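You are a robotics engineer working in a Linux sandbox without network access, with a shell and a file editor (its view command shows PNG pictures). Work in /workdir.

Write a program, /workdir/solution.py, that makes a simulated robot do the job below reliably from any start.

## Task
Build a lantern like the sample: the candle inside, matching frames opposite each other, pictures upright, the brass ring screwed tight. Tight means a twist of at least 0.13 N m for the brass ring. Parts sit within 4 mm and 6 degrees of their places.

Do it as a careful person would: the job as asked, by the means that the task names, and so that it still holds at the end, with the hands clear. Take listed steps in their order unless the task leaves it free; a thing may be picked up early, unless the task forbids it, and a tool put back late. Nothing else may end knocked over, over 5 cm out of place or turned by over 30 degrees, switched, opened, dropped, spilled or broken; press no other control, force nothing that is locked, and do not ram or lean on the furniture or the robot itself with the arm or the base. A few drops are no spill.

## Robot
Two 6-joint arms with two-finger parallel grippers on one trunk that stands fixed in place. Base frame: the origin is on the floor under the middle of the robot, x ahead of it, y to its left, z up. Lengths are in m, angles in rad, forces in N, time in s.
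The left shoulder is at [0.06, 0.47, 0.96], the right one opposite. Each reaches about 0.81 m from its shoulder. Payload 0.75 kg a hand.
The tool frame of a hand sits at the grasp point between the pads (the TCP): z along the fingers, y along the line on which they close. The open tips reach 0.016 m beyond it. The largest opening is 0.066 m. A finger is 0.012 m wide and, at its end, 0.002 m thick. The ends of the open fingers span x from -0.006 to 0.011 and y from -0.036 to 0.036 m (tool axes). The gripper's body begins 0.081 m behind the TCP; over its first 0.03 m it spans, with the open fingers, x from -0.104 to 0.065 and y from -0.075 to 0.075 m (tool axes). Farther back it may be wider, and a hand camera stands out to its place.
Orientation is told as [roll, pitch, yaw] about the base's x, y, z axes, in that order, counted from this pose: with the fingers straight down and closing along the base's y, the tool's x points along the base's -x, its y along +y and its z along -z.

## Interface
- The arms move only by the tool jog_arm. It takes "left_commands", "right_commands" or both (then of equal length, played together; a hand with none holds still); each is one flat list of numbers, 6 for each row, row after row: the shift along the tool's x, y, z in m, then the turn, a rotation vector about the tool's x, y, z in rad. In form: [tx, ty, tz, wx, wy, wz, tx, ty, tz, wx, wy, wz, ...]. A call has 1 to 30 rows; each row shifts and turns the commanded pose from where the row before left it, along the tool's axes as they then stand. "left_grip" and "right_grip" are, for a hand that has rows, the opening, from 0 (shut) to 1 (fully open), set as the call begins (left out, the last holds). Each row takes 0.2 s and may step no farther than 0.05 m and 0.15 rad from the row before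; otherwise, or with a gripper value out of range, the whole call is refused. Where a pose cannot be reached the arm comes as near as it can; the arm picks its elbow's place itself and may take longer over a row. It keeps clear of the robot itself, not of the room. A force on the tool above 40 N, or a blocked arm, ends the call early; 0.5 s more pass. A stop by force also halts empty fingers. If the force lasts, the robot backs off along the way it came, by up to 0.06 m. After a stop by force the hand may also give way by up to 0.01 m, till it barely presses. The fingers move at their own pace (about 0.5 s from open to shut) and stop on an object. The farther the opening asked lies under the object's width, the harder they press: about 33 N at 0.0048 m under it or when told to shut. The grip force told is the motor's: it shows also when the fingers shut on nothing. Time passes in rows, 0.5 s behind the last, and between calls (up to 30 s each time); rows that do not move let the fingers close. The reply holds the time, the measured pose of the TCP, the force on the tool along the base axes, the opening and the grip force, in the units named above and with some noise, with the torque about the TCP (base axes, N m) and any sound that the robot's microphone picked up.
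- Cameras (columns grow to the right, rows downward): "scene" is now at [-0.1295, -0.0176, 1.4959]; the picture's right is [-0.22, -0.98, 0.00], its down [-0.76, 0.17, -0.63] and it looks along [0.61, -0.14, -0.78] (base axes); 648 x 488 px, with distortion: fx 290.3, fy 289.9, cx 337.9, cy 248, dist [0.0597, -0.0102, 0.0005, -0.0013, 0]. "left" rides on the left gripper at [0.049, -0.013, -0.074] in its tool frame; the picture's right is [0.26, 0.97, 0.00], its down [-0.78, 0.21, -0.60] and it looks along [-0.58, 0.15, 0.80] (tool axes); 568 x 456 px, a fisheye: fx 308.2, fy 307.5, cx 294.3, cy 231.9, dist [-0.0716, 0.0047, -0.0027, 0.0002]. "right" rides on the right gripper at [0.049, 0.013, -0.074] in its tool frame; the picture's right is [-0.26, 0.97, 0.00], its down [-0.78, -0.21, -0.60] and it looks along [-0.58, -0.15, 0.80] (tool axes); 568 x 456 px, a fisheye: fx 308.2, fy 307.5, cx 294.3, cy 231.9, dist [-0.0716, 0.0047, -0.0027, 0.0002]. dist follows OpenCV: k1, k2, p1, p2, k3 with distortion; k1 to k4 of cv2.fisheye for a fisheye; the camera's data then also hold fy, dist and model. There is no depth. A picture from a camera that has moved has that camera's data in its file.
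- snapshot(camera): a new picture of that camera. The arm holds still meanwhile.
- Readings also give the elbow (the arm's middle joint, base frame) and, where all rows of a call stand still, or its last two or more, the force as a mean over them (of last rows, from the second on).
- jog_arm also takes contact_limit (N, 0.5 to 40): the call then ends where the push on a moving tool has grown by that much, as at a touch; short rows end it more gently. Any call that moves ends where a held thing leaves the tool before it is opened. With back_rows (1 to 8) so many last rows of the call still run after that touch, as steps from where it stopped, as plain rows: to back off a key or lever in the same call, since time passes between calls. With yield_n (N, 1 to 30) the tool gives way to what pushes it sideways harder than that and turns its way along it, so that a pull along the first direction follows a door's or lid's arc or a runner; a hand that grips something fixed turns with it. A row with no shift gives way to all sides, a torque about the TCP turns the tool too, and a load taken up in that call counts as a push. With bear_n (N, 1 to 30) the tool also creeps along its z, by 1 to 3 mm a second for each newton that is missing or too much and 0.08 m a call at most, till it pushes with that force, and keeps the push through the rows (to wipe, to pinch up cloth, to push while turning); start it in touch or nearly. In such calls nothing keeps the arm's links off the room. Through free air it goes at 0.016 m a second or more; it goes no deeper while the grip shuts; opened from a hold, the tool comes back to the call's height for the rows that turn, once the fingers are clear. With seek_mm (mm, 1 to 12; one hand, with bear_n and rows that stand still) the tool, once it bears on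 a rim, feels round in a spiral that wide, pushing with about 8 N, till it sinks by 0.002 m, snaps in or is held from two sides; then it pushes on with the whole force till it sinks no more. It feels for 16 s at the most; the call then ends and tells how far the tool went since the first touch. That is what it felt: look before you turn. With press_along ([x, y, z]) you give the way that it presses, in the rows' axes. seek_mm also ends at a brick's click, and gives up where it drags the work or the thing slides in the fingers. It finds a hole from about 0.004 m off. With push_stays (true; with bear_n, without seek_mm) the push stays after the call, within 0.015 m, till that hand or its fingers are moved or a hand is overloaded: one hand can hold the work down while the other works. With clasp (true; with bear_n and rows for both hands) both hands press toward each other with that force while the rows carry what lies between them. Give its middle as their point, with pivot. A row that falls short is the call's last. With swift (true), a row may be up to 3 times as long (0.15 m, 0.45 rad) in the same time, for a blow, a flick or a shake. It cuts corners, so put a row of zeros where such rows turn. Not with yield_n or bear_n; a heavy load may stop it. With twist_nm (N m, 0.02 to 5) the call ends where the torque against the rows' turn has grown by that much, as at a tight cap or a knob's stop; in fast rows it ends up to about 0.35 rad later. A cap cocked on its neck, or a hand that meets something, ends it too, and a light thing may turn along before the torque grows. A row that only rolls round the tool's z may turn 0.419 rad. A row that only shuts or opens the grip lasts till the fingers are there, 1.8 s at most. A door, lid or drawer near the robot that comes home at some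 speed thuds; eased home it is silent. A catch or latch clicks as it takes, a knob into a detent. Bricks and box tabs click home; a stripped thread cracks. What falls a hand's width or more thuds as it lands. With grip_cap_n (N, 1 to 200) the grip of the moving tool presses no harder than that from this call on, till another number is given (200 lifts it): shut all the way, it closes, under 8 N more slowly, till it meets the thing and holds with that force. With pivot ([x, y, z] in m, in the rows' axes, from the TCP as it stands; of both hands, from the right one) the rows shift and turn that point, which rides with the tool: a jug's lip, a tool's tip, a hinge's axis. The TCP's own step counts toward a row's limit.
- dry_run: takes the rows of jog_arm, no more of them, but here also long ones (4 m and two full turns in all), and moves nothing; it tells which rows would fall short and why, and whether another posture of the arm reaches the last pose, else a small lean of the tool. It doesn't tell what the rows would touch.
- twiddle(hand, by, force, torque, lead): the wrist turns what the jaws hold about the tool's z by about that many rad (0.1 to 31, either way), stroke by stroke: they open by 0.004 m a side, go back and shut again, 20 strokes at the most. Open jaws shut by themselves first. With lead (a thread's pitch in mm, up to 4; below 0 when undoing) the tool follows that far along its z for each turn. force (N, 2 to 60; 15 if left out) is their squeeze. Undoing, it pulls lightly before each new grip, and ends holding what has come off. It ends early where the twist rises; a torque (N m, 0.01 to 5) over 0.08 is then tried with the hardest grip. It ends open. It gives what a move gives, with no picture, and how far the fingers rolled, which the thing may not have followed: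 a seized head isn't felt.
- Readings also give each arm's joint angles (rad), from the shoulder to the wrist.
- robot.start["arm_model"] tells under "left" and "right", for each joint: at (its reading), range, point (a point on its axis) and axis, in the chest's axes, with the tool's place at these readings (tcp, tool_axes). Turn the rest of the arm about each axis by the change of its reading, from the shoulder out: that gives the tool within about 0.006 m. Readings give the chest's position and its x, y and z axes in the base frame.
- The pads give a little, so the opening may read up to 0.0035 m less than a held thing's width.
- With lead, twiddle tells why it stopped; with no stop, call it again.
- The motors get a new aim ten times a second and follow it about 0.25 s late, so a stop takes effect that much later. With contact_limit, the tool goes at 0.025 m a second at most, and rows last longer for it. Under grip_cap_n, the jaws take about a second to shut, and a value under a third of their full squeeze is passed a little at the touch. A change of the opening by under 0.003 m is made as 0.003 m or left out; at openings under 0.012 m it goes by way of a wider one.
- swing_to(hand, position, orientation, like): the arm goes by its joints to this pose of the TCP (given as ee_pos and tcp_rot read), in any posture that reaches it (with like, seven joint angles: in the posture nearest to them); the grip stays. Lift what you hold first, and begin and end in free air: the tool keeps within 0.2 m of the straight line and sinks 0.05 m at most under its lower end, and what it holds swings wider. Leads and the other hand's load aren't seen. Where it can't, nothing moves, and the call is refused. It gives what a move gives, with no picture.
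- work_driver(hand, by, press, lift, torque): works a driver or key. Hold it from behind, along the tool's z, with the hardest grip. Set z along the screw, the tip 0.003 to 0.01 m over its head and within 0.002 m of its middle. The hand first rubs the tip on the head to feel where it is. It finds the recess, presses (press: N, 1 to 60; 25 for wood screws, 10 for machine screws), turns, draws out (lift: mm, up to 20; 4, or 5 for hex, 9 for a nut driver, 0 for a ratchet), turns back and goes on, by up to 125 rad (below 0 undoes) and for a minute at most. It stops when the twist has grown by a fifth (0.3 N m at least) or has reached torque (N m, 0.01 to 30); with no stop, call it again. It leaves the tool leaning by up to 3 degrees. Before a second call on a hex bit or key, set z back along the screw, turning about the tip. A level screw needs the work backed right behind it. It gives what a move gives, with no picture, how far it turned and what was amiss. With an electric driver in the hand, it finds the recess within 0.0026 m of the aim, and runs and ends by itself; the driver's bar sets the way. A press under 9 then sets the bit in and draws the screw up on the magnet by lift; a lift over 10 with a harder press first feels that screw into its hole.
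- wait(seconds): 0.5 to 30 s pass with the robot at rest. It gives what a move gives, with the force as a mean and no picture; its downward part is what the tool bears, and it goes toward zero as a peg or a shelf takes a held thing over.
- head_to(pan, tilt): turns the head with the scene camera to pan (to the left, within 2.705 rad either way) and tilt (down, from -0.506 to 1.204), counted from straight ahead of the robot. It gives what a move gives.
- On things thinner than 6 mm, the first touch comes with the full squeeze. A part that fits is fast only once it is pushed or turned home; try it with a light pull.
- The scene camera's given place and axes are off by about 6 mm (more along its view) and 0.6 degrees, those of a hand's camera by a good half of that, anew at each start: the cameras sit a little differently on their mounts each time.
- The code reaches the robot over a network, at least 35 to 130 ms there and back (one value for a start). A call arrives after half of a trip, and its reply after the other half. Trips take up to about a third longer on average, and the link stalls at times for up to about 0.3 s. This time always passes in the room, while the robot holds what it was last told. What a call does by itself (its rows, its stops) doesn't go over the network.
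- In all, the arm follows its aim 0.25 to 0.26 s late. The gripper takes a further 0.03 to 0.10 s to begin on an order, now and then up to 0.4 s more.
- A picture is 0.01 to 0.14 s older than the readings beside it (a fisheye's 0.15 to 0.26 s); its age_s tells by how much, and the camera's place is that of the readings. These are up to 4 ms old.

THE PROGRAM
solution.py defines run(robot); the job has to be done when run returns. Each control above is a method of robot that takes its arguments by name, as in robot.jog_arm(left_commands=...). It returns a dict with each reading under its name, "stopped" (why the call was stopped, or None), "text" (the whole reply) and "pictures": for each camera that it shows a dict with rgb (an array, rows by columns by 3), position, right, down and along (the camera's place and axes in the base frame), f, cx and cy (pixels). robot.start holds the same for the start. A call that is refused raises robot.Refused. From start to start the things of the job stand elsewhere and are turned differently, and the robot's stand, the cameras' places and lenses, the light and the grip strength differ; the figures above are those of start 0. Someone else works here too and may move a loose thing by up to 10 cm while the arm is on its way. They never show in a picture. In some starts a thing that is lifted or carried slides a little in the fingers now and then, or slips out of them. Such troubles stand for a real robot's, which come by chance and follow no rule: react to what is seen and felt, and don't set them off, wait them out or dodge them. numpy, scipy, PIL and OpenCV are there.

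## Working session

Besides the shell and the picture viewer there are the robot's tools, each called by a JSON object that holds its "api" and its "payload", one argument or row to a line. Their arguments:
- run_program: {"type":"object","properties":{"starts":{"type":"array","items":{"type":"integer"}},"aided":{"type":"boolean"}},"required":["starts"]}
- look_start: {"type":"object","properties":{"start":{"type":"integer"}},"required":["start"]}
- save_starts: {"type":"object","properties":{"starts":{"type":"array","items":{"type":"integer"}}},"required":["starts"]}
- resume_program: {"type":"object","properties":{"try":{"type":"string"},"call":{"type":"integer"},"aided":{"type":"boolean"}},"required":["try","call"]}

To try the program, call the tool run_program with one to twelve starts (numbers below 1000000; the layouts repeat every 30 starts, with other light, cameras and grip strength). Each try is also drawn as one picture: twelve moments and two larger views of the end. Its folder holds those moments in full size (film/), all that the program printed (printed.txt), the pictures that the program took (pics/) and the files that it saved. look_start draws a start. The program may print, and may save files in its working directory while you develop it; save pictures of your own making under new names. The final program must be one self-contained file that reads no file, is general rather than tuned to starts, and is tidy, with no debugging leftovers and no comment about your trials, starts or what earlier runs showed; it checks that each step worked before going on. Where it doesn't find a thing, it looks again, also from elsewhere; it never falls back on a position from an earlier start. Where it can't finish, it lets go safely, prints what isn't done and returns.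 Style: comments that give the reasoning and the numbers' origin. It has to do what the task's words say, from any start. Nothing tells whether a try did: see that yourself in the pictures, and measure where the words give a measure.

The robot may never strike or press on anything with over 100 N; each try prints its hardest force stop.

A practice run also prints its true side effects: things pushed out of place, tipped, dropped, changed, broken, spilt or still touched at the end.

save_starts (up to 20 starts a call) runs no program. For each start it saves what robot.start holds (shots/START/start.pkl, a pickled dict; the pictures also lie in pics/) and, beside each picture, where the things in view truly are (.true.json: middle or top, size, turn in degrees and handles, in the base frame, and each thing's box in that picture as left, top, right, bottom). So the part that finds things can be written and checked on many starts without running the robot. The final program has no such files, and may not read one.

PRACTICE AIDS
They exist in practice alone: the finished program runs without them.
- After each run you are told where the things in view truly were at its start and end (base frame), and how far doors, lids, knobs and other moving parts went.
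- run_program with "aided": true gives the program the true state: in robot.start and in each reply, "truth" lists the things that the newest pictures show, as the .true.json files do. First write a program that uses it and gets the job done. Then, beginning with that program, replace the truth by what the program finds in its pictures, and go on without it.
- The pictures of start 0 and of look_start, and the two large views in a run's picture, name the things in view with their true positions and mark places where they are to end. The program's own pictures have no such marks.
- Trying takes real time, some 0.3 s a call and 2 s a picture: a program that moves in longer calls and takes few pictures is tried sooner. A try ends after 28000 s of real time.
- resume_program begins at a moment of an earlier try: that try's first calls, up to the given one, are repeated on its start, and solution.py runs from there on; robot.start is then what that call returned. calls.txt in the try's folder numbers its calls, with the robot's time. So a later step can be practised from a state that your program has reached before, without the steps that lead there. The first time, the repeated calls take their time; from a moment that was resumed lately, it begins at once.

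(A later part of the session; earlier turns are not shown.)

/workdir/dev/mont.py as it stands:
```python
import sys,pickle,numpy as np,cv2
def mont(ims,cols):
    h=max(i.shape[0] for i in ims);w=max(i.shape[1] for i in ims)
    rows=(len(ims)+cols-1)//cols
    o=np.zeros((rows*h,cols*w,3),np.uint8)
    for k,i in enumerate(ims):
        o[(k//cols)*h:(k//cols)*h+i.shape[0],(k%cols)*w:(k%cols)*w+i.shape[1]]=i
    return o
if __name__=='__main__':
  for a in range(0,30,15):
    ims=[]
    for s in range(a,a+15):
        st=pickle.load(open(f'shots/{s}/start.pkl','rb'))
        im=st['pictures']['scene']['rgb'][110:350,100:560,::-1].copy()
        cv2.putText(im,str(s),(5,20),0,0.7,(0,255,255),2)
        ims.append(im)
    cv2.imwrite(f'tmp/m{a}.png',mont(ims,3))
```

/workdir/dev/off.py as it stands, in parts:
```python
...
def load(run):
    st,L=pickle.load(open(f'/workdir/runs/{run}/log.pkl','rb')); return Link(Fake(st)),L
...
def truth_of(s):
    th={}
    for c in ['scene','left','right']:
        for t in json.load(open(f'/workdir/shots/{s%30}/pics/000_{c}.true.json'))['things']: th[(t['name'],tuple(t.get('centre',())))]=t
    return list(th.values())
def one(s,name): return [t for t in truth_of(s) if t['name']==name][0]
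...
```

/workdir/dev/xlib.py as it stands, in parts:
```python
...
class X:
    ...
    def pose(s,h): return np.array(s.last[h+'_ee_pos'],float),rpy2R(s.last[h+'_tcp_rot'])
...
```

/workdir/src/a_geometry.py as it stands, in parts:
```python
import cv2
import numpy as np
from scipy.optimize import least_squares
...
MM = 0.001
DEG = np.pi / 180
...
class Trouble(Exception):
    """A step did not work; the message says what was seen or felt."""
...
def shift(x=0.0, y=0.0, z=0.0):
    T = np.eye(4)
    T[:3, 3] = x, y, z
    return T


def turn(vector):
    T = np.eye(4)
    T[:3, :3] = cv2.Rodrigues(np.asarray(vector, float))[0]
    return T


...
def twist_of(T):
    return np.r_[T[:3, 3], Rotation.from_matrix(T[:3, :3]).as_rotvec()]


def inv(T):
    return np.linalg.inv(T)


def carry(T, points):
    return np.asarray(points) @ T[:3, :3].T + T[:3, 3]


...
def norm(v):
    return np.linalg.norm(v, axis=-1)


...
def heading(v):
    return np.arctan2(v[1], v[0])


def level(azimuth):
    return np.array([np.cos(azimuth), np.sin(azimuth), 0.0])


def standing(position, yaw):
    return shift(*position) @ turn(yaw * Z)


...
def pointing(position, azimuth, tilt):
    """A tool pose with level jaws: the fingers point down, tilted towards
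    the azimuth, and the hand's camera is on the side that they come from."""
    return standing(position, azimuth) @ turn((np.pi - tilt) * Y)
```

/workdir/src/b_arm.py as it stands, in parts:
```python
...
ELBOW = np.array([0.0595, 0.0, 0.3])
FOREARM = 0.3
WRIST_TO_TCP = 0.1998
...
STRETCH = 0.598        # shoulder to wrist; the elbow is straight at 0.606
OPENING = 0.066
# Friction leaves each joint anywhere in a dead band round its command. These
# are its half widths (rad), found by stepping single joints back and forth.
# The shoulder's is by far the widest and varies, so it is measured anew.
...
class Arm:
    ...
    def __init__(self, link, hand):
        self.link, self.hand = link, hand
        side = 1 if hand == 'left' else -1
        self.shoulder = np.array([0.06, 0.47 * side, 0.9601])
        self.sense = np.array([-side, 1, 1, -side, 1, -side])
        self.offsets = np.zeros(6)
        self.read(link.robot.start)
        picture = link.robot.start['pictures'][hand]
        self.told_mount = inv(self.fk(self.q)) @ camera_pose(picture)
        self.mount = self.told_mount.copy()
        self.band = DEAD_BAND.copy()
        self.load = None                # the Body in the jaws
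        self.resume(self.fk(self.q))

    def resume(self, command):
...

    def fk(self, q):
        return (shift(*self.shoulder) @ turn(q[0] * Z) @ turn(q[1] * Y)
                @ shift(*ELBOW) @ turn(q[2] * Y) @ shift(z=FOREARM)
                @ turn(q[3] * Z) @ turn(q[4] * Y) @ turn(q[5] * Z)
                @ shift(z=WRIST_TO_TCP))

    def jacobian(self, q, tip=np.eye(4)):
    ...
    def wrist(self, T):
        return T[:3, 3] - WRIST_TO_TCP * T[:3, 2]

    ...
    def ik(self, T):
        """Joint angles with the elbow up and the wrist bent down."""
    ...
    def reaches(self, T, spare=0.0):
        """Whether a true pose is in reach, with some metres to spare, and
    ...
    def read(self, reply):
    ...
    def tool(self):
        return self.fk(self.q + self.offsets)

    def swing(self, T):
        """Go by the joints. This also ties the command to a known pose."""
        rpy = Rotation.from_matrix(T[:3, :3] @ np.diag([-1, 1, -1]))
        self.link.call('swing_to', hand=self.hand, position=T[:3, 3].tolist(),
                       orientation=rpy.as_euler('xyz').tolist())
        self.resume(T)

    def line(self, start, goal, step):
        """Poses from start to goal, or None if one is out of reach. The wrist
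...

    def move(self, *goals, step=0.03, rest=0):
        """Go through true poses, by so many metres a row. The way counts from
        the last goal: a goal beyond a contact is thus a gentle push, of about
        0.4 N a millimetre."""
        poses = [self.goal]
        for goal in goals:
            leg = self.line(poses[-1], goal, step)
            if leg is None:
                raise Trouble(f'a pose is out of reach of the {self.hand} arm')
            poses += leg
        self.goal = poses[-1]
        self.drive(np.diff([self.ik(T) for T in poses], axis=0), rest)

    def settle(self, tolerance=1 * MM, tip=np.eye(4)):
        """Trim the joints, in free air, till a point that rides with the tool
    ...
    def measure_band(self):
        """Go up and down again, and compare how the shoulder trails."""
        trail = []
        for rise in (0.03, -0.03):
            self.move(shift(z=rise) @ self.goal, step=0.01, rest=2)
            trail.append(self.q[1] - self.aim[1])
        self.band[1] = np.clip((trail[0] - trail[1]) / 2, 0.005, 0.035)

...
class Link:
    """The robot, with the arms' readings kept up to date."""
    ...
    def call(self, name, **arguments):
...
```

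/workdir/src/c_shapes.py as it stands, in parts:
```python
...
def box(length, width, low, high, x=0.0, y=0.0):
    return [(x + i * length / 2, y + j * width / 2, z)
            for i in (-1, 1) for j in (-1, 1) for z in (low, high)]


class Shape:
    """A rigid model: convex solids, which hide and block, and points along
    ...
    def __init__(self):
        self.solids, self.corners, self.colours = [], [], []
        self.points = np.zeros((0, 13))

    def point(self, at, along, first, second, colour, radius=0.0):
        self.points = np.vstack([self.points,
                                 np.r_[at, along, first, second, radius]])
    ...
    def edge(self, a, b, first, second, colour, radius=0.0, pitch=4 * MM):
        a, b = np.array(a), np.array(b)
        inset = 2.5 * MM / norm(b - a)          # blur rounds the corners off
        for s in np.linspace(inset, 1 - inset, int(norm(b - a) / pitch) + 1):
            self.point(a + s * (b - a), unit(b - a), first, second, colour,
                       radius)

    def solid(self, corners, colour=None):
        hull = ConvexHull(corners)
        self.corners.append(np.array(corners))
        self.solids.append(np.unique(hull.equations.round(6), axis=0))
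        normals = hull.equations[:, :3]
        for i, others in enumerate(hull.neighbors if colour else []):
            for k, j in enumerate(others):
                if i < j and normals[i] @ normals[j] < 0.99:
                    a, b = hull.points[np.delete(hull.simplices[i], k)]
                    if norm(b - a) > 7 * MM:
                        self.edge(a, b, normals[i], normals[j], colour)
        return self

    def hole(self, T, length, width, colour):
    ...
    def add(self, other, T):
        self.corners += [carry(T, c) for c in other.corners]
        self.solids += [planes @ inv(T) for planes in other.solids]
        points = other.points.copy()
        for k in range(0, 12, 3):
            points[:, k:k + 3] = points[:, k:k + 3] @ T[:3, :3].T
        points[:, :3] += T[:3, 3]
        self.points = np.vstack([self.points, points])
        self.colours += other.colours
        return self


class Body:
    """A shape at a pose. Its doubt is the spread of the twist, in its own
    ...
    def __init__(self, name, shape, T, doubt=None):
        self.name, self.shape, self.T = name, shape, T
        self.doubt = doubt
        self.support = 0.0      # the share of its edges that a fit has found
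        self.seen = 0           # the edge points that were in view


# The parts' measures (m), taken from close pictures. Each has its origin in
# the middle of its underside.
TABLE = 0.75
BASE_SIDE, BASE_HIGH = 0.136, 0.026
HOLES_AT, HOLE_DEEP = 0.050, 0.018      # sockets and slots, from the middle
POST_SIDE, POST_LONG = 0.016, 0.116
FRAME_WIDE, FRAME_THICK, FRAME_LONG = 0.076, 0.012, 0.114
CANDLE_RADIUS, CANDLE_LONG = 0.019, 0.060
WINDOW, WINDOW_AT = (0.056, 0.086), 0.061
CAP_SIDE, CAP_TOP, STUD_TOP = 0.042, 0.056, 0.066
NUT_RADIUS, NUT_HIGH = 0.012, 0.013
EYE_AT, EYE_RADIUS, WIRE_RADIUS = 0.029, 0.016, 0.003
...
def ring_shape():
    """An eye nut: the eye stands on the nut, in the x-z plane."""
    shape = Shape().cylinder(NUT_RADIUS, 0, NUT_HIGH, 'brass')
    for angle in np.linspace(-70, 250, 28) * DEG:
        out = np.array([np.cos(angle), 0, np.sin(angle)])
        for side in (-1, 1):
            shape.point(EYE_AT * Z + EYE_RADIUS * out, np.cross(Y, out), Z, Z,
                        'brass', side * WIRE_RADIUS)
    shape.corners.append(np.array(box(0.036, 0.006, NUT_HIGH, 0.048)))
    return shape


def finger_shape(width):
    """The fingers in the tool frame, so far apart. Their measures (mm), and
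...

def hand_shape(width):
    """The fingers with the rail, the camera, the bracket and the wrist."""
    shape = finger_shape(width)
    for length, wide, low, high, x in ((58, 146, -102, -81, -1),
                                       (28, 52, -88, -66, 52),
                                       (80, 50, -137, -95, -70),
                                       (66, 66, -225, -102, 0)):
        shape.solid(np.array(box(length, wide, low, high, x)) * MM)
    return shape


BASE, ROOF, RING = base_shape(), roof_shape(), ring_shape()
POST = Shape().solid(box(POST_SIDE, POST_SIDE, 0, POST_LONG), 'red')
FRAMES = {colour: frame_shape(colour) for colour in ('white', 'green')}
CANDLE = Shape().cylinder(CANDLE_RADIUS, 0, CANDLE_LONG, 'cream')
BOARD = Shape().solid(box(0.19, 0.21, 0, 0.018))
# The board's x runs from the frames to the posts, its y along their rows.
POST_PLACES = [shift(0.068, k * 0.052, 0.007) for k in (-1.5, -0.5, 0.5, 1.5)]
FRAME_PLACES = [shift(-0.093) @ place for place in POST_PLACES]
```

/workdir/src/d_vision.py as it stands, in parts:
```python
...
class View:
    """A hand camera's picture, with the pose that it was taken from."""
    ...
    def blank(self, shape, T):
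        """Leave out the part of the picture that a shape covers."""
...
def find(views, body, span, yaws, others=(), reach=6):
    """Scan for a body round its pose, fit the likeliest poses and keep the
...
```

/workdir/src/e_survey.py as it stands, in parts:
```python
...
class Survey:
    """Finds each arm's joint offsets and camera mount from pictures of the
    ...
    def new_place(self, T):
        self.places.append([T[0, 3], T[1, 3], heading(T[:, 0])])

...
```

```bash
cd /workdir; cat src/e_survey.py; for f in dev/dbg.py dev/e6.py dev/off.py dev/mk.sh dev/m.py dev/summ.py; do echo "#### $f"; cat $f; done; cat tmp/t.py; ls runs
```

```text
# ------------------------------------------------------------- calibration

def doubt(across, up, lean, yaw):
    """A doubt from millimetres and degrees."""
    return np.array([across * MM, across * MM, up * MM,
                     lean * DEG, lean * DEG, yaw * DEG])


ON_TABLE = doubt(10, 0.3, 0.1, 8)
FIXED = doubt(0.01, 0.01, 0.01, 0.01)
RAW_CAMERA = doubt(20, 20, 4, 4)        # "2 to 6 degrees" off the readings
SURVEYED_CAMERA = doubt(0.8, 0.8, 0.2, 0.2)


class Survey:
    """Finds each arm's joint offsets and camera mount from pictures of the
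    lantern's base, whose many sharp edges fix the camera's pose to about
    0.1 mm. Those 12 numbers an arm explain it to about 0.4 mm."""

    def __init__(self, arms):
        self.arms = arms
        self.places = []        # x, y and yaw, for each place the base has had
        self.sights = []
        self.found = np.zeros((len(arms), 12))

    def new_place(self, T):
        self.places.append([T[0, 3], T[1, 3], heading(T[:, 0])])

    def base(self, places=None, index=-1):
        x, y, yaw = (self.places if places is None else places)[index]
        return standing((x, y, TABLE), yaw)

    def add(self, arm, q, camera_in_base, cov):
        left_over = np.diag(doubt(0.4, 0.4, 0.1, 0.1) ** 2)
        whiten = np.linalg.inv(np.linalg.cholesky(cov + left_over))
        self.sights.append((self.arms.index(arm), q, len(self.places) - 1,
                            inv(camera_in_base), whiten))
        spread = np.r_[[0.03] * 6, doubt(4, 4, 0.5, 0.5)]

        def residuals(x):
            found, places = x[:24].reshape(2, 12), x[24:].reshape(-1, 3)
            parts = [(found / spread).ravel()]
            for a, q, place, back, whiten in self.sights:
                camera = (self.arms[a].fk(q + found[a, :6])
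                          @ self.arms[a].told_mount @ twist(found[a, 6:]))
                parts.append(whiten @ twist_of(
                    back @ inv(self.base(places, place)) @ camera))
            return np.concatenate(parts)

        best = least_squares(residuals, np.r_[self.found.ravel(),
                                              np.ravel(self.places)],
                             loss='soft_l1', f_scale=3, x_scale=0.01,
                             ftol=1e-3, max_nfev=8)
        self.found = best.x[:24].reshape(2, 12)
        self.places = best.x[24:].reshape(-1, 3).tolist()
        self.residuals = best.fun[24:].reshape(-1, 6)
        for arm, found in zip(self.arms, self.found):
            arm.goal = arm.fk(arm.ik(arm.goal) - arm.offsets + found[:6])
            arm.offsets = found[:6]
            arm.mount = arm.told_mount @ twist(found[6:])

#### dev/dbg.py

# ---- development logging (not part of the final program)
import pickle, time
np.set_printoptions(precision=2, suppress=True, linewidth=170)
LOG = []
_call = Link.call
def _logged(self, name, **k):
    r = _call(self, name, **k)
    st = {a.hand: dict(q=a.q.copy(), aim=a.aim.copy(), lag=a.lag.copy(), off=a.offsets.copy(), mount=a.mount.copy(), width=a.width, band=a.band.copy()) for a in self.arms}
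    LOG.append((name, k, r, st))
    if r.get('stopped') or 'pose is now' in r['text'] or 'sound' in r['text'] or 'heard' in r['text']:
        print('  !!', len(LOG), name, [l for l in r['text'].split('\n') if not l.startswith(('left', 'right', 'chest', 'head', 'time'))])
    return r
Link.call = _logged
def save_log(robot):
    pickle.dump((robot.start, LOG), open('log.pkl', 'wb'))
#### dev/e6.py
def aim_camera(arm, target, dist, az, slant, roll=0):
    # line of sight at `slant` from vertical, towards azimuth
    T = pointing([0,0,0], az, slant) @ turn(roll*Z) @ turn(16*DEG*Y)
    sight = level(az)*np.sin(slant) - Z*np.cos(slant)
    T[:3,3] = target - dist*sight - T[:3,:3] @ arm.mount[:3,3]
    return T
def run(robot):
    L = Link(robot); l, r = L.arms
    def snap(a):
        L.call('wait', seconds=0.5); L.call('snapshot', camera=a.hand)
    try:
        t0=time.time()
        l.swing(pointing([.3,.3,1.05],-.5,0)); r.swing(pointing([.3,-.3,1.05],.5,0))
        L.call('snapshot', camera='scene')
        tr = {t['name']: t for t in robot.start['truth']}
        b = np.array(tr['lantern base']['centre'])+[0,0,.013]
        for a in (r, l):
            az = heading(b-a.shoulder); home = a.target()
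            snap(a)
            for d,da,sl,ro in [(.33,0,25,0),(.25,0,10,0),(.22,35,35,0),(.22,-35,35,0),(.25,0,45,0),(.22,0,20,70),(.22,0,20,-70)]:
                for k in range(12):
                    T = aim_camera(a,b,d+.01*k,az+da*DEG,(sl+3*k)*DEG,ro*DEG)
                    if a.reaches(T,.02) and T[2,3]>.91: break
                else: print('skip'); continue
                a.move(T); m0=a.miss(); n=len(LOG); a.settle(.7*MM)
                print(a.hand,k,'miss',round(m0*1e3,1),round(a.miss()*1e3,1),len(LOG)-n,a.band[:,0]*1e3,a.band[:,1]*1e3)
                snap(a)
            a.move(home)
        print('real', time.time()-t0)
        if abs(b[0]-.422)<.002:
            # hands seen by each other
            l.move(pointing([.36,.02,1.0],-.9,0.0))
            for az,sl in [(60,80),(95,80),(60,55)]:
                r.move(aim_camera(r,np.array([.36,.02,1.08]),.32,az*DEG,sl*DEG))
                for yaw in (-120,-75,-30,15,60):
                    l.move(pointing([.36,.02,1.0],yaw*DEG,0)); snap(r)
            r.move(pointing([.3,-.3,1.05],.5,0)); l.move(pointing([.45,.3,.95],0,.3))
            for w in (.066,.04,.016,0):
                l.grip(w); snap(l); print(l.width)
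    finally: save_log(robot)
#### dev/off.py
# offline helpers: loads the production code
import glob, pickle, sys, time, json
sys.path.insert(0,'/workdir/dev')
for f in sorted(glob.glob('/workdir/src/[a-z]_*.py')): exec(compile(open(f).read(), f, 'exec'))
from mont import mont
np.set_printoptions(precision=2, suppress=True, linewidth=170)
class Fake:
    def __init__(s, st): s.start=st
def load(run):
    st,L=pickle.load(open(f'/workdir/runs/{run}/log.pkl','rb')); return Link(Fake(st)),L
def draw(view, bodies, others=(), scale=2, crop=None, gamma=1):
    im=(255*((view.rgb-6).clip(0,255)/255)**gamma).astype(np.uint8)[...,::-1].copy()
    e=cv2.morphologyEx(view.free,cv2.MORPH_GRADIENT,np.ones((2,2)))>0; im[e]=(255,0,255)
    im=cv2.resize(im,None,fx=scale,fy=scale,interpolation=cv2.INTER_CUBIC); U=[]
    for b in bodies:
        P,u,n,c=view.outline(b.shape,b.T,[o for o in (*bodies,*others) if o is not b]); U.append(u)
        for p in u: cv2.circle(im,tuple(int(v) for v in ((p+.5)*scale-.5)*16),max(10,5*scale),(255,255,0),-1,cv2.LINE_AA,4)
    if crop:
        U=np.vstack(U); c=((U.min(0)+U.max(0))/2*scale).astype(int); h=crop//2
        im=cv2.copyMakeBorder(im,crop,crop,crop,crop,0); c=c.clip(0,int(568*scale))+crop; im=im[c[1]-h:c[1]+h,c[0]-h:c[0]+h]
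    return im
def truth_of(s):
    th={}
    for c in ['scene','left','right']:
        for t in json.load(open(f'/workdir/shots/{s%30}/pics/000_{c}.true.json'))['things']: th[(t['name'],tuple(t.get('centre',())))]=t
    return list(th.values())
def one(s,name): return [t for t in truth_of(s) if t['name']==name][0]
def mkview(arm,p,dbt=None,width=.066):
    q=arm.ik(camera_pose(p)@inv(arm.told_mount)); T=arm.fk(q+arm.offsets)
    v=View(p,T@arm.mount,SURVEYED_CAMERA if dbt is None else dbt); v.blank(finger_shape(width),T); v.q=q; v.tool=T
    return v
def calib008(s,verbose=False):
    link,L=load(f'008_start{s}'); t=one(s,'lantern base'); sv=Survey(link.arms)
    b=Body('base',BASE,standing([*t['centre'][:2],TABLE],t['yaw']*DEG),FIXED); V={}
    for h in ('right','left'):
        pics=[r['pictures'][h] for n,k,r,_ in L if n=='snapshot' and k['camera']==h]; arm=link.arms[h=='right']
        for p in pics[1:8]:
            v=mkview(arm,p,RAW_CAMERA); T0=v.T; cov=find([v],b,.04,np.array([-5,0,5])*DEG)
            if not sv.places: sv.new_place(b.T)
            t0=time.time(); sv.add(arm,v.q,inv(b.T)@v.T,cov[6:,6:]); b.T=sv.base()
            if verbose: print(h,f'{time.time()-t0:.2f}s',(b.T[:2,3]-t['centre'][:2])*1e3,np.sqrt(np.diag(cov))[6:]*1e3)
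        V[h]=[mkview(arm,p) for p in pics]
    return link,L,sv,V
#### dev/mk.sh
#!/bin/bash
# usage: mk.sh [extra files]  -> solution.py
cd /workdir; cat src/[a-z]_*.py "$@" > solution.py; python3 -m py_compile solution.py && wc -l solution.py
#### dev/m.py
#!/usr/bin/env python3
# usage: m.py out cols scale files...
import sys,cv2,os
sys.path.insert(0,'/workdir/dev')
from mont import mont
out,cols,sc=sys.argv[1],int(sys.argv[2]),float(sys.argv[3])
ims=[]
for f in sys.argv[4:]:
    im=cv2.imread(f); im=cv2.resize(im,None,fx=sc,fy=sc,interpolation=cv2.INTER_CUBIC if sc>1 else cv2.INTER_AREA)
    cv2.putText(im,os.path.basename(f)[:-4],(3,14),0,0.5,(0,255,255),1); ims.append(im)
cv2.imwrite(out,mont(ims,cols))
#### dev/summ.py
import json,pickle,numpy as np
def things(s):
    th={}
    for c in ['scene','left','right']:
        for t in json.load(open(f'shots/{s}/pics/000_{c}.true.json'))['things']:
            k=(t['name'],tuple(t.get('centre',())))
            if k not in th: th[k]=t
    return list(th.values())
if __name__=='__main__':
  names=set()
  for s in range(30):
    T=things(s)
    for t in T:
        if t['name'] not in names: names.add(t['name']); print(t)
  for n in ['brass ring','cream candle','lantern base','lantern parts tray','lantern roof','slotted board']:
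    print(n)
    for s in range(30):
        for t in things(s):
            if t['name']==n: print('  ',s,t['centre'],t['yaw'],t['tilt'],t['foot_top_z'] if n=='brass ring' else '',end=';')
    print()
exec(open('/workdir/dev/off.py').read())
link,L,sv,V=calib008(0); l,r=link.arms
def P(run): return [list(x[2]['pictures'].values())[0] for x in pickle.load(open(f'runs/{run}/log.pkl','rb'))[1] if x[0]=='snapshot']
A=P('003_start0'); B=P('007_start0')
def T_(n,z): t=one(0,n); return standing([*t['centre'][:2],z],t['yaw']*DEG)
ims=[]
def tune(name,make,x,T,views,dbt,**k):
    x=np.array(x,float); bs=[]
    for v in views:
        b=Body(name,make(*x*MM),T,dbt); v.doubt=FIXED; find([v],b,.02,np.array([-8,0,8])*DEG,reach=10); bs.append(b)
    def score(x,keep=False):
        sh=make(*x*MM); s=0
        for v,b in zip(views,bs):
            T0=b.T; b.shape=sh; fit([v],[b],reach=4); 
            Pp,u,n,c=v.outline(sh,b.T); f=v.free[v.index(u)]>0; at,w=v.edges_across(u[f],n[f],c[f],4)
            s+=((w/.25).clip(0,1)/(1+(at/.7)**2)).max(1).mean()
            if not keep: b.T=T0
        return s/len(views)
    best=score(x,True)
    for st in (2,1,.5,.25):
        for rep in range(2):
            for i in range(len(x)):
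                for d in (st,-st):
                    y=x.copy(); y[i]+=d; s=score(y)
                    if s>best+1e-4: x=y; best=score(x,True); break
    print(name,x,best)
    for v,b in zip(views,bs): print('   ',twist_of(inv(T)@b.T)*1e3,round(b.support,2)); ims.append(draw(v,[b],gamma=.7,**k))
def roof(cap,c0,c1,st,sr,e):
    s=Shape().solid(box(.146,.146,.008,e)+box(cap,cap,c0,c0),'red'); s.solid(box(.136,.136,0,.008),'red'); s.solid(box(cap,cap,c0,c1),'white'); return s.cylinder(sr,c1,st,'brass')
tune('roof',roof,[41,40,56,66,3,11],T_('lantern roof',.756),[mkview(r,p) for p in (A[6],A[7],B[0],B[1])],doubt(10,6,2,8),scale=1.5,crop=480)
def ring(nr,nh,ea,er,wr):
    global NUT_RADIUS,NUT_HIGH,EYE_AT,EYE_RADIUS,WIRE_RADIUS
    NUT_RADIUS,NUT_HIGH,EYE_AT,EYE_RADIUS,WIRE_RADIUS=nr,nh,ea,er,wr; return ring_shape()
tune('ring',lambda nh,ea,er,wr:ring(.012,nh,ea,er,wr),[15,29,16,3],T_('brass ring',.756),[mkview(r,p) for p in (A[4],A[5],A[6],B[0])],doubt(10,6,2,8),scale=4,crop=480)
cv2.imwrite('tmp/a.png',mont(ims,4))
003_start0
004_start0
005_start0
006_start0
007_start0
008_start0
008_start2
008_start3
008_start8
```

View /workdir/start0/pics/000_scene.png

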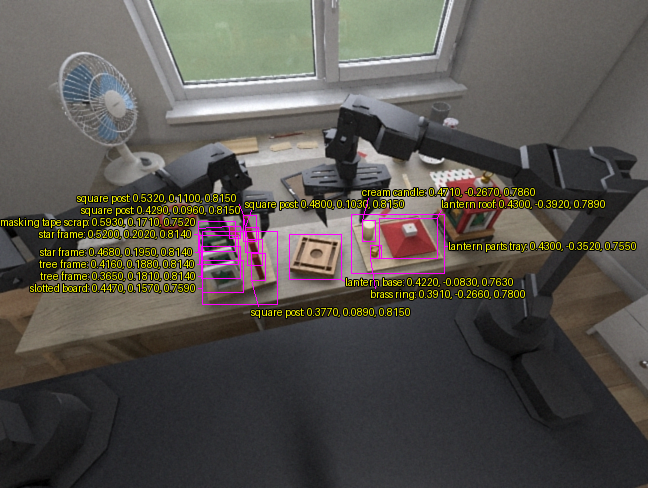

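```bash
cd /workdir; cat > tmp/t.py <<'E'
exec(open('/workdir/dev/off.py').read())
names=set()
for t in truth_of(0):
    if t['name'] not in names: names.add(t['name']); print({k:v for k,v in t.items() if k!='box'})
for s in range(30):
    o=f'{s:2d}'
    for n in ['slotted board','lantern base','lantern parts tray','lantern roof','cream candle','brass ring']:
        t=one(s,n); o+=f" | {t['centre'][0]:.2f} {t['centre'][1]:5.2f} {t['yaw']:4.0f}"
    o+=f" t{t['tilt']:.0f}"
    print(o)
E
python3 tmp/t.py; cat runs/008_start0/printed.txt | head -5; ls runs/008_start0
```

```text
{'name': 'lantern base', 'centre': [0.422, -0.083, 0.763], 'size': [0.136, 0.136, 0.026], 'yaw': 156.0, 'tilt': 0, 'foot_top_z': [0.75, 0.776]}
{'name': 'square post', 'centre': [0.377, 0.089, 0.815], 'size': [0.016, 0.016, 0.116], 'yaw': -82.0, 'tilt': 0, 'foot_top_z': [0.757, 0.873]}
{'name': 'tree frame', 'centre': [0.365, 0.181, 0.814], 'size': [0.076, 0.012, 0.114], 'yaw': -82.0, 'tilt': 0, 'foot_top_z': [0.757, 0.871]}
{'name': 'star frame', 'centre': [0.468, 0.195, 0.814], 'size': [0.076, 0.012, 0.114], 'yaw': -82.0, 'tilt': 0, 'foot_top_z': [0.757, 0.871]}
{'name': 'cream candle', 'centre': [0.471, -0.267, 0.786], 'size': [0.038, 0.038, 0.06], 'yaw': -91.0, 'tilt': 0, 'foot_top_z': [0.756, 0.816]}
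{'name': 'lantern roof', 'centre': [0.43, -0.392, 0.789], 'size': [0.146, 0.146, 0.066], 'yaw': -91.0, 'tilt': 0, 'foot_top_z': [0.756, 0.822]}
{'name': 'brass ring', 'centre': [0.391, -0.266, 0.78], 'size': [0.038, 0.024, 0.048], 'yaw': -91.0, 'tilt': 0, 'foot_top_z': [0.756, 0.804]}
{'name': 'slotted board', 'centre': [0.447, 0.157, 0.759], 'size': [0.19, 0.21, 0.018], 'yaw': -82.0, 'tilt': 0, 'foot_top_z': [0.75, 0.768]}
{'name': 'masking tape scrap', 'centre': [0.593, 0.171, 0.752], 'size': [0.062, 0.02, 0.001], 'yaw': -155.0, 'tilt': 0, 'foot_top_z': [0.749, 0.755]}
{'name': 'lantern parts tray', 'centre': [0.43, -0.352, 0.755], 'size': [0.25, 0.2, 0.01], 'yaw': -91.0, 'tilt': 0, 'foot_top_z': [0.75, 0.76]}
 0 | 0.45  0.16  -82 | 0.42 -0.08  156 | 0.43 -0.35  -91 | 0.43 -0.39  -91 | 0.47 -0.27  -91 | 0.39 -0.27  -91 t0
 1 | 0.34  0.18  -84 | 0.35 -0.06 -103 | 0.33 -0.29  -88 | 0.34 -0.34  -88 | 0.39 -0.22 -180 | 0.30 -0.21  -41 t104
 2 | 0.36  0.14  -91 | 0.35 -0.10   64 | 0.35 -0.35  -88 | 0.35 -0.39  -88 | 0.36 -0.26 -102 | 0.46 -0.29  176 t99
 3 | 0.34  0.06  -92 | 0.31 -0.17  167 | 0.34 -0.40  -89 | 0.34 -0.44  -89 | 0.40 -0.31 -175 | 0.29 -0.32   47 t104
 4 | 0.45  0.11  -96 | 0.48 -0.10  -21 | 0.43 -0.36  -89 | 0.43 -0.40  -89 | 0.47 -0.27  -89 | 0.36 -0.25  144 t98
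 5 | 0.35  0.24  -92 | 0.35  0.01  176 | 0.32 -0.23  -88 | 0.32 -0.27  -88 | 0.36 -0.14  -88 | 0.26 -0.13   58 t104
 6 | 0.51  0.24  -87 | 0.49  0.02  -29 | 0.49 -0.28  -89 | 0.49 -0.33  -89 | 0.53 -0.20  -89 | 0.45 -0.20  -89 t0
 7 | 0.45  0.15  -81 | 0.42 -0.10   28 | 0.42 -0.36  -89 | 0.42 -0.40  -89 | 0.44 -0.27    8 | 0.50 -0.26   39 t97
 8 | 0.50  0.27  -97 | 0.52  0.00 -135 | 0.49 -0.27  -84 | 0.50 -0.31  -84 | 0.52 -0.18  -84 | 0.45 -0.18  -16 t104
 9 | 0.33  0.18  -91 | 0.36 -0.05   69 | 0.34 -0.28  -92 | 0.34 -0.33  -92 | 0.38 -0.20  -92 | 0.30 -0.20  -92 t0
10 | 0.45  0.21  -78 | 0.49 -0.02  -84 | 0.42 -0.26  -91 | 0.42 -0.30  -91 | 0.48 -0.18 -173 | 0.40 -0.17 -133 t104
11 | 0.40  0.18  -81 | 0.38 -0.03  155 | 0.38 -0.29  -89 | 0.38 -0.33  -89 | 0.39 -0.19  102 | 0.33 -0.20  -89 t0
12 | 0.46  0.14  -89 | 0.43 -0.09   -8 | 0.44 -0.36  -93 | 0.44 -0.40  -93 | 0.48 -0.27  -93 | 0.43 -0.28  133 t104
13 | 0.34  0.17  -90 | 0.32 -0.06   81 | 0.35 -0.30  -93 | 0.35 -0.34  -93 | 0.35 -0.22 -116 | 0.28 -0.20  135 t104
14 | 0.46  0.26  -86 | 0.48  0.04   33 | 0.43 -0.21  -90 | 0.43 -0.25  -90 | 0.44 -0.13 -164 | 0.39 -0.12  -90 t0
15 | 0.34  0.22  -94 | 0.33  0.01   77 | 0.35 -0.25  -88 | 0.36 -0.29  -88 | 0.37 -0.17  -50 | 0.31 -0.16  -88 t0
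16 | 0.36  0.15  -95 | 0.37 -0.06  -18 | 0.34 -0.30  -93 | 0.34 -0.34  -93 | 0.39 -0.22  -93 | 0.32 -0.20  -83 t104
17 | 0.34  0.15  -81 | 0.34 -0.10  107 | 0.35 -0.36  -87 | 0.35 -0.40  -87 | 0.38 -0.28  -87 | 0.32 -0.26 -163 t98
18 | 0.36  0.28  -86 | 0.34  0.05  164 | 0.33 -0.22  -87 | 0.33 -0.26  -87 | 0.32 -0.12  -91 | 0.25 -0.14  -49 t98
19 | 0.36  0.30  -87 | 0.36  0.08  112 | 0.36 -0.26  -93 | 0.36 -0.30  -93 | 0.38 -0.18  -21 | 0.30 -0.19   46 t104
20 | 0.49  0.16  -87 | 0.47 -0.06 -102 | 0.49 -0.31  -94 | 0.49 -0.35  -94 | 0.53 -0.24  119 | 0.44 -0.21  -99 t104
21 | 0.34  0.13  -83 | 0.35 -0.09  -15 | 0.34 -0.34  -97 | 0.34 -0.38  -97 | 0.41 -0.28   -5 | 0.31 -0.26  -97 t0
22 | 0.49  0.20  -88 | 0.47 -0.01  -86 | 0.49 -0.25  -89 | 0.49 -0.29  -89 | 0.53 -0.17  -89 | 0.41 -0.18 -165 t104
23 | 0.34  0.31  -92 | 0.33  0.02  170 | 0.34 -0.21  -88 | 0.34 -0.25  -88 | 0.38 -0.12  -88 | 0.30 -0.12  -88 t0
24 | 0.41  0.24  -97 | 0.40  0.02  -23 | 0.40 -0.22  -98 | 0.40 -0.26  -98 | 0.45 -0.14  -98 | 0.37 -0.13  -98 t0
25 | 0.35  0.24  -88 | 0.31  0.02 -167 | 0.34 -0.23  -90 | 0.34 -0.27  -90 | 0.38 -0.14  -90 | 0.30 -0.14  -90 t0
26 | 0.35  0.24  -86 | 0.37 -0.01   32 | 0.33 -0.27  -88 | 0.33 -0.31  -88 | 0.35 -0.17  109 | 0.29 -0.19  -88 t0
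right 0 miss 12.2 3.4 5 [-0.37 18.69 11.6   0.09 -2.09  0.77] [ 2.05 19.94 10.23  3.24  4.4   4.08]
right 0 miss 4.4 2.4 5 [-1.15 25.63 15.61  1.66 -6.63 -2.  ] [ 3.05 24.54 17.01  1.95  9.62  3.34]
right 2 miss 4.5 0.7 3 [ 0.42 25.11  2.31 -4.39  2.77  1.17] [ 0.96 18.28 11.58  1.93  3.83  1.21]
right 2 miss 3.0 1.7 5 [-1.85 17.3   7.64  5.   -0.22 -6.35] [ 1.74 19.25  5.73  1.03  0.27  2.21]
right 0 miss 1.2 1.8 5 [ 1.   18.95  6.78 -6.27  3.1   1.88] [ 2.47 17.22  4.43  4.3   1.26  1.28]
calls.txt
film
film.png
log.pkl
pics
printed.txt
solution.pyTraceback (most recent call last):
  File "/workdir/tmp/t.py", line 8, in <module>
    t=one(s,n); o+=f" | {t['centre'][0]:.2f} {t['centre'][1]:5.2f} {t['yaw']:4.0f}"
  File "<string>", line 27, in one
IndexError: list index out of range
```

```bash
cd /workdir; python3 - <<'E'
import re
p='src/c_shapes.py'; s=open(p).read()
s=s.replace("""        self.points = np.zeros((0, 13))

    def point""","""        self.points = np.zeros((0, 13))
        self.dots = np.zeros((0, 3))        # along the solids' edges

    def point""")
s=s.replace("""        for i, others in enumerate(hull.neighbors if colour else []):
            for k, j in enumerate(others):
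                if i < j and normals[i] @ normals[j] < 0.99:
                    a, b = hull.points[np.delete(hull.simplices[i], k)]
                    if norm(b - a) > 7 * MM:
                        self.edge(a, b, normals[i], normals[j], colour)
        return self
""","""        for i, others in enumerate(hull.neighbors):
            for k, j in enumerate(others):
                if i < j and normals[i] @ normals[j] < 0.99:
                    a, b = hull.points[np.delete(hull.simplices[i], k)]
                    self.dots = np.vstack([self.dots, np.linspace(
                        a, b, int(norm(b - a) / 0.015) + 2)])
                    if colour and norm(b - a) > 7 * MM:
                        self.edge(a, b, normals[i], normals[j], colour)
        self.dots = np.unique(self.dots.round(5), axis=0)
        self.middle = self.dots.mean(axis=0)
        self.radius = norm(self.dots - self.middle).max()
        return self

    def outside(self, points):
        \"\"\"How far the nearest point lies outside (less, off a corner).\"\"\"
        return min((planes[:, :3] @ points.T + planes[:, 3:]).max(0).min()
                   for planes in self.solids)
""")
s=s.replace("""        self.corners += [carry(T, c) for c in other.corners]
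        self.solids += [planes @ inv(T) for planes in other.solids]
""","""        for corners in other.corners:
            self.solid(carry(T, corners))
""")
s=s.replace("""        self.seen = 0           # the edge points that were in view
""","""        self.seen = 0           # the edge points that were in view

    def gap(self, other):
        \"\"\"About how far two bodies are apart; below 0 if they overlap.\"\"\"
        a, b = self.shape, other.shape
        apart = (norm(carry(self.T, a.middle) - carry(other.T, b.middle))
                 - a.radius - b.radius)
        if apart > 0.04:
            return apart
        T = inv(self.T) @ other.T
        return min(a.outside(carry(T, b.dots)),
                   b.outside(carry(inv(T), a.dots)))
""")
s=s.replace("""    shape.corners.append(np.array(box(0.036, 0.006, NUT_HIGH, 0.048)))
    return shape
""","""    # The eye hides nothing of itself, so its solid is a mere leaf.
    return shape.solid([EYE_AT * Z + side * 0.2 * MM * Y
                        + (EYE_RADIUS + WIRE_RADIUS) * level(angle)[[0, 2, 1]]
                        for angle in np.arange(8) * np.pi / 4
                        for side in (-1, 1)])
""")
s=s.replace("def hand_shape(width):","@functools.lru_cache(None)\ndef hand_shape(width):")
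s=s.replace("BOARD = Shape()","FOREARM_SHAPE = Shape().solid(box(0.07, 0.07, -0.03, FOREARM))\nBOARD = Shape()")
open(p,'w').write(s)
p='src/a_geometry.py'; s=open(p).read()
s=s.replace("import cv2\n","import functools\nimport itertools\n\nimport cv2\n")
open(p,'w').write(s)
p='src/b_arm.py'; s=open(p).read()
s=s.replace("""    def fk(self, q):
        return (shift(*self.shoulder) @ turn(q[0] * Z) @ turn(q[1] * Y)
                @ shift(*ELBOW) @ turn(q[2] * Y) @ shift(z=FOREARM)
                @ turn(q[3] * Z) @ turn(q[4] * Y) @ turn(q[5] * Z)
                @ shift(z=WRIST_TO_TCP))
""","""    def elbow(self, q):
        return (shift(*self.shoulder) @ turn(q[0] * Z) @ turn(q[1] * Y)
                @ shift(*ELBOW) @ turn(q[2] * Y))

    def fk(self, q):
        return (self.elbow(q) @ shift(z=FOREARM) @ turn(q[3] * Z)
                @ turn(q[4] * Y) @ turn(q[5] * Z) @ shift(z=WRIST_TO_TCP))
""")
s=s.replace("""        self.load = None                # the Body in the jaws
""","""        self.load = None                # the Body in the jaws
        self.hold = np.eye(4)           # and its pose in the tool frame
""")
s=s.replace("""    def swing(self, T):""","""    def bodies(self, T, width=None):
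        \"\"\"The hand, the forearm and the load, with the tool at a pose.\"\"\"
        width = round(self.width if width is None else width, 3)
        bodies = [Body('hand', hand_shape(width), T),
                  Body('forearm', FOREARM_SHAPE, self.elbow(self.ik(T)))]
        if self.load:
            bodies.append(Body('load', self.load.shape, T @ self.hold))
        return bodies

    def raised(self, T, rise):
        \"\"\"The pose so much higher, drawn in if that is out of reach.\"\"\"
        T = shift(z=rise) @ T
        w = self.wrist(T) - self.shoulder
        limit = np.sqrt(max((STRETCH - 5 * MM) ** 2 - w[2] ** 2, 0.01))
        return shift(*w[:2] * min(limit / norm(w[:2]) - 1, 0)) @ T

    def swing(self, T):""")
s=s.replace("""    def move(self, *goals, step=0.03, rest=0):""","""    def path(self, start, goals, step):
        poses = [start]
        for goal in goals:
            leg = self.line(poses[-1], goal, step)
            if leg is None:
                return None
            poses += leg
        return poses

    def move(self, *goals, step=0.03, rest=0):""")
s=s.replace("""        poses = [self.goal]
        for goal in goals:
            leg = self.line(poses[-1], goal, step)
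            if leg is None:
                raise Trouble(f'a pose is out of reach of the {self.hand} arm')
            poses += leg
""","""        poses = self.path(self.goal, goals, step)
        if poses is None:
            raise Trouble(f'a pose is out of reach of the {self.hand} arm')
""")
open(p,'w').write(s)
p='dev/dbg.py'; s=open(p).read()
s=s.replace("lag=a.lag.copy(), ","goal=a.goal.copy(), tool=a.tool(), hold=a.hold.copy(), ")
open(p,'w').write(s)
E
cat > src/f_cell.py <<'E'

# ---------------------------------------------------- getting about, looking
TRAVEL_GAP = 0.025      # a travelling tool strays by up to 15 mm
PLATFORM = Body('platform', Shape().solid(box(0.3, 1.2, 0.7, 0.835, 0.025)),
                np.eye(4))      # the robot's own stand


class Cell:
    """The two arms and what is known of the things on the table."""

    def __init__(self, robot):
        self.link = Link(robot)
        self.left, self.right = self.link.arms
        self.survey = Survey(self.link.arms)
        self.things = []

    def other(self, arm):
        return self.right if arm is self.left else self.left

    def obstacles(self, arm, *but):
        other = self.other(arm)
        return ([thing for thing in self.things
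                 if thing not in (arm.load, other.load, *but)]
                + other.bodies(other.goal) + [PLATFORM])

    @staticmethod
    def room(arm, T, obstacles, width=None):
        """The least gap between an arm, at a pose, and its surroundings."""
        bodies = arm.bodies(T, width)
        return min([body.gap(thing) for body in bodies for thing in obstacles]
                   + [(carry(body.T, body.shape.dots)[:, 2] - TABLE).min()
                      for body in bodies])

    def route(self, arm, start, goal):
        """The lowest way from start to goal that keeps its distance. Near an
        end that is itself close to something, it may only draw away."""
        obstacles = self.obstacles(arm)
        ends = [(T[:3, 3], self.room(arm, T, obstacles)) for T in (start, goal)]
        low, high = sorted((start[2, 3], goal[2, 3]))
        ways = [[]] + [[arm.raised(T, z - T[2, 3]) for T in (start, goal)
                        if z > T[2, 3] + 1 * MM]
                       for z in high + np.arange(0, 0.25, 0.03)]
        for way in ways:
            poses = arm.path(start, way + [goal], 0.015)
            if poses and all(
                    self.room(arm, T, obstacles) > min([TRAVEL_GAP] + [
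                        room - 1.5 * MM + 0.15 * norm(T[:3, 3] - place)
                        for place, room in ends]) for T in poses):
                return way + [goal]
        return None

    def travel(self, arm, goal):
        way = self.route(arm, arm.goal, goal)
        if way is None:
            raise Trouble(f'the {arm.hand} arm finds no free way')
        arm.move(*way)

    @staticmethod
    def home(arm):
        """Where an arm waits, above and beside the work."""
        side = np.sign(arm.shoulder[1])
        return pointing((0.3, 0.34 * side, 1.08), -0.5 * side, 0)

    def viewpoint(self, arm, target, distance, azimuth, slant, roll=0.0):
        """A free pose in reach whose camera looks at a point from about that
        distance, towards that azimuth and slanted that much from the plumb.
        The point then shows above the fingers, 16 degrees off their line."""
        obstacles = self.obstacles(arm)
        changes = sorted(itertools.product(range(16), repeat=2), key=sum)
        for farther, flatter in changes:
            angle = min(slant + 3 * DEG * flatter, 80 * DEG)
            T = (pointing((0, 0, 0), azimuth, angle) @ turn(roll * Z)
                 @ turn(16 * DEG * Y))
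            sight = level(azimuth) * np.sin(angle) - Z * np.cos(angle)
            T[:3, 3] = (target - (distance + 0.015 * farther) * sight
                        - T[:3, :3] @ arm.mount[:3, 3])
            if (arm.reaches(T, 0.015)
                    and self.room(arm, T, obstacles) > TRAVEL_GAP):
                return T
        raise Trouble(f'the {arm.hand} arm finds no place to look from')

    def snapshot(self, arm, camera_doubt=SURVEYED_CAMERA):
        """A View from where the hand is. A picture is up to 0.26 s old, so
        the arm rests first."""
        self.link.call('wait', seconds=0.5)
        picture = self.link.call('snapshot', camera=arm.hand)['pictures']
        view = View(picture[arm.hand], arm.tool() @ arm.mount, camera_doubt)
        view.blank(finger_shape(arm.width), arm.tool())
        other = self.other(arm)
        for body in other.bodies(other.tool())[:2]:
            if norm(body.T[:3, 3] - view.T[:3, 3]) < 0.6:
                view.blank(body.shape, body.T)
        return view
E
cat > dev/e7.py <<'E'
def tr(robot):
    T={}
    for t in robot.start['truth']: T.setdefault(t['name'],[]).append(t)
    return T
def TT(t,z): return standing([*t['centre'][:2],z],t['yaw']*DEG)
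def calibrate(c, arm, base):
    target = carry(base.T, BASE_HIGH*Z); az = heading(target-arm.shoulder)
    for k,(d,da,sl,ro) in enumerate([(.33,0,25,0),(.25,0,10,0),(.22,35,35,0),(.22,-35,35,0),(.25,0,45,0),(.22,0,20,70),(.22,0,20,-70)]):
        T=c.viewpoint(arm,target,d,az+da*DEG,sl*DEG,ro*DEG); c.travel(arm,T)
        m0=twist_of(inv(T)@arm.tool())*1e3; n=len(LOG); arm.settle(.7*MM); m1=twist_of(inv(arm.goal)@arm.tool())*1e3
        NOTE(arm.hand,'miss',m0,m1,len(LOG)-n)
        v=c.snapshot(arm,RAW_CAMERA); base.doubt=FIXED
        cov=find([v],base,.04 if k<2 else .015,heading(base.T[:,0])*0+np.array([-5,0,5])*DEG,[t for t in c.things if t is not base])
        if not c.survey.places: c.survey.new_place(base.T)
        c.survey.add(arm,arm.q,inv(base.T)@v.T,cov[6:,6:]); base.T=c.survey.base()
        NOTE('  support',round(base.support,2),base.seen)
def run(robot):
    c=Cell(robot); l,r=c.left,c.right; T=tr(robot)
    try:
        base=Body('base',BASE,TT(T['lantern base'][0],TABLE)); roof=Body('roof',ROOF,TT(T['lantern roof'][0],.756))
        B=TT(T['slotted board'][0],TABLE)
        c.things=[base,roof,Body('board',BOARD,B)]+[Body('post',POST,B@p) for p in POST_PLACES]+[Body('frame',FRAMES['white'],B@p) for p in FRAME_PLACES]
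        for a in (l,r): a.swing(c.home(a))
        for a in (r,l):
            a.measure_band(); NOTE('band',a.band*1e3)
            calibrate(c,a,base); c.travel(a,c.home(a))
        NOTE('base',(base.T[:2,3]-T['lantern base'][0]['centre'][:2])*1e3)
        for a,name,dz,views in ((l,'slotted board',.06,[(.3,0,25),(.25,30,40),(.25,-30,10)]),(r,'lantern roof',0,[(.25,0,20),(.2,40,50),(.2,-20,65),(.15,0,45)]),(r,'brass ring',0,[(.2,0,10),(.13,20,35),(.13,-40,55),(.13,60,55)]),(r,'cream candle',0,[(.15,0,45)]),(r,'lantern base',0,[(.15,0,35),(.15,30,20)])):
            p=np.array(T[name][0]['centre'])+dz*Z
            for d,da,sl in views:
                try: c.travel(a,c.viewpoint(a,p,d,heading(p-a.shoulder)+da*DEG,sl*DEG)); c.snapshot(a)
                except Trouble as e: NOTE(name,e)
            if a is l: c.travel(a,c.home(a))
    finally: save_log(robot)
E
cat > dev/dbg.py <<'E'

# ---- development logging (not part of the final program)
import pickle, time
np.set_printoptions(precision=2, suppress=True, linewidth=170)
LOG = []
_notes = open('notes.txt', 'w')
def NOTE(*a):
    print(f'[{len(LOG)}]', *a, file=_notes, flush=True)
_call = Link.call
def _logged(self, name, **k):
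    r = _call(self, name, **k)
    st = {a.hand: dict(q=a.q.copy(), aim=a.aim.copy(), goal=a.goal.copy(), tool=a.tool(), hold=a.hold.copy(), off=a.offsets.copy(), mount=a.mount.copy(), width=a.width, band=a.band.copy()) for a in self.arms}
    LOG.append((name, k, r, st))
    if r.get('stopped') or 'pose is now' in r['text'] or 'sound' in r['text'] or 'heard' in r['text']:
        NOTE('  !!', name, [l for l in r['text'].split('\n') if not l.startswith(('left_', 'right_', 'chest', 'head', 'time'))])
    return r
Link.call = _logged
def save_log(robot):
    pickle.dump((robot.start, LOG), open('log.pkl', 'wb'))
E
dev/mk.sh dev/dbg.py dev/e7.py
cat > dev/fake.py <<'E'
# an ideal kinematic stand-in for the robot, to catch plain bugs before a run
import pickle, numpy as np, sys, time
from scipy.spatial.transform import Rotation
class Robot:
    class Refused(Exception): pass
    def __init__(s, start, ns, truth=None):
        s.start=pickle.load(open(f'/workdir/shots/{start}/start.pkl','rb')); s.ns=ns
        s.start['truth']=truth; s.link=ns['Link'](s); s.T={a.hand:a.fk(a.q) for a in s.link.arms}; s.w={'left':.066,'right':.066}; s.n=0
    def reply(s):
        r=dict(s.start); r['pictures']={}; r['stopped']=None; r['text']=''
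        for a in s.link.arms:
            q=a.ik(s.T[a.hand])*a.sense; r[a.hand+'_joint angles']=np.insert(q,2,0); r[a.hand+'_ee_pos']=s.T[a.hand][:3,3]; r[a.hand+'_gripper_width']=s.w[a.hand]
        s.n+=1; return r
    def swing_to(s,hand,position,orientation):
        T=np.eye(4); T[:3,:3]=Rotation.from_euler('xyz',orientation).as_matrix()@np.diag([-1,1,-1]); T[:3,3]=position; s.T[hand]=T; return s.reply()
    def jog_arm(s,**k):
        for h in s.T:
            for row in np.reshape(k.get(h+'_commands',[]),(-1,6)): s.T[h]=s.T[h]@s.ns['twist'](row)
            if h+'_grip' in k: s.w[h]=k[h+'_grip']*.066
        return s.reply()
    def wait(s,seconds): return s.reply()
    def snapshot(s,camera): return dict(pictures={camera:s.start['pictures'][camera]},text='',stopped=None)
E
cat > tmp/t.py <<'E'
import os,sys; sys.path.insert(0,'/workdir/dev'); os.chdir('/workdir/tmp')
exec(open('/workdir/dev/off.py').read()); import fake
ns={}; exec(compile(open('/workdir/solution.py').read(),'solution.py','exec'),ns)
ns['find']=lambda *a,**k: np.eye(12)*1e-4
t0=time.time()
for s in (0,3):
    ns['run'](fake.Robot(s,ns,truth_of(s))); print(time.time()-t0)
E
python3 tmp/t.py; tail -5 tmp/notes.txt
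```

```text
1045 solution.py
1.7240350246429443
3.4883387088775635
[249] left miss [ 0.84  3.03  2.5  -8.04  5.6  -2.2 ] [  0.45   6.03   7.86 -15.43   9.29  -5.66] 4
[251]   support 0.0 0
[252] base [0. 0.]
[268] lantern roof a pose is out of reach of the right arm
[280] brass ring a pose is out of reach of the right arm
```

```bash
cd /workdir; python3 - <<'E'
p='src/b_arm.py'; s=open(p).read()
s=s.replace("def path(self, start, goals, step):","def path(self, start, goals, step=STRIDE):").replace("def move(self, *goals, step=0.03, rest=0):","def move(self, *goals, step=STRIDE, rest=0):")
s=s.replace("OPENING = 0.066\n","OPENING = 0.066\nSTRIDE = 0.025         # of a row in free air\n")
open(p,'w').write(s)
p='src/f_cell.py'; s=open(p).read()
s=s.replace("arm.path(start, way + [goal], 0.015)","arm.path(start, way + [goal])")
open(p,'w').write(s)
E
dev/mk.sh dev/dbg.py dev/e7.py; python3 tmp/t.py; tail -3 tmp/notes.txt
```

```text
1046 solution.py
1.5595879554748535
3.2143092155456543
[252] left miss [-0.53 -0.82 -0.17  4.46 -2.33  0.58] [ -0.98  -6.8   -8.09  21.39 -11.93   6.45] 4
[254]   support 0.0 0
[255] base [0. 0.]
```

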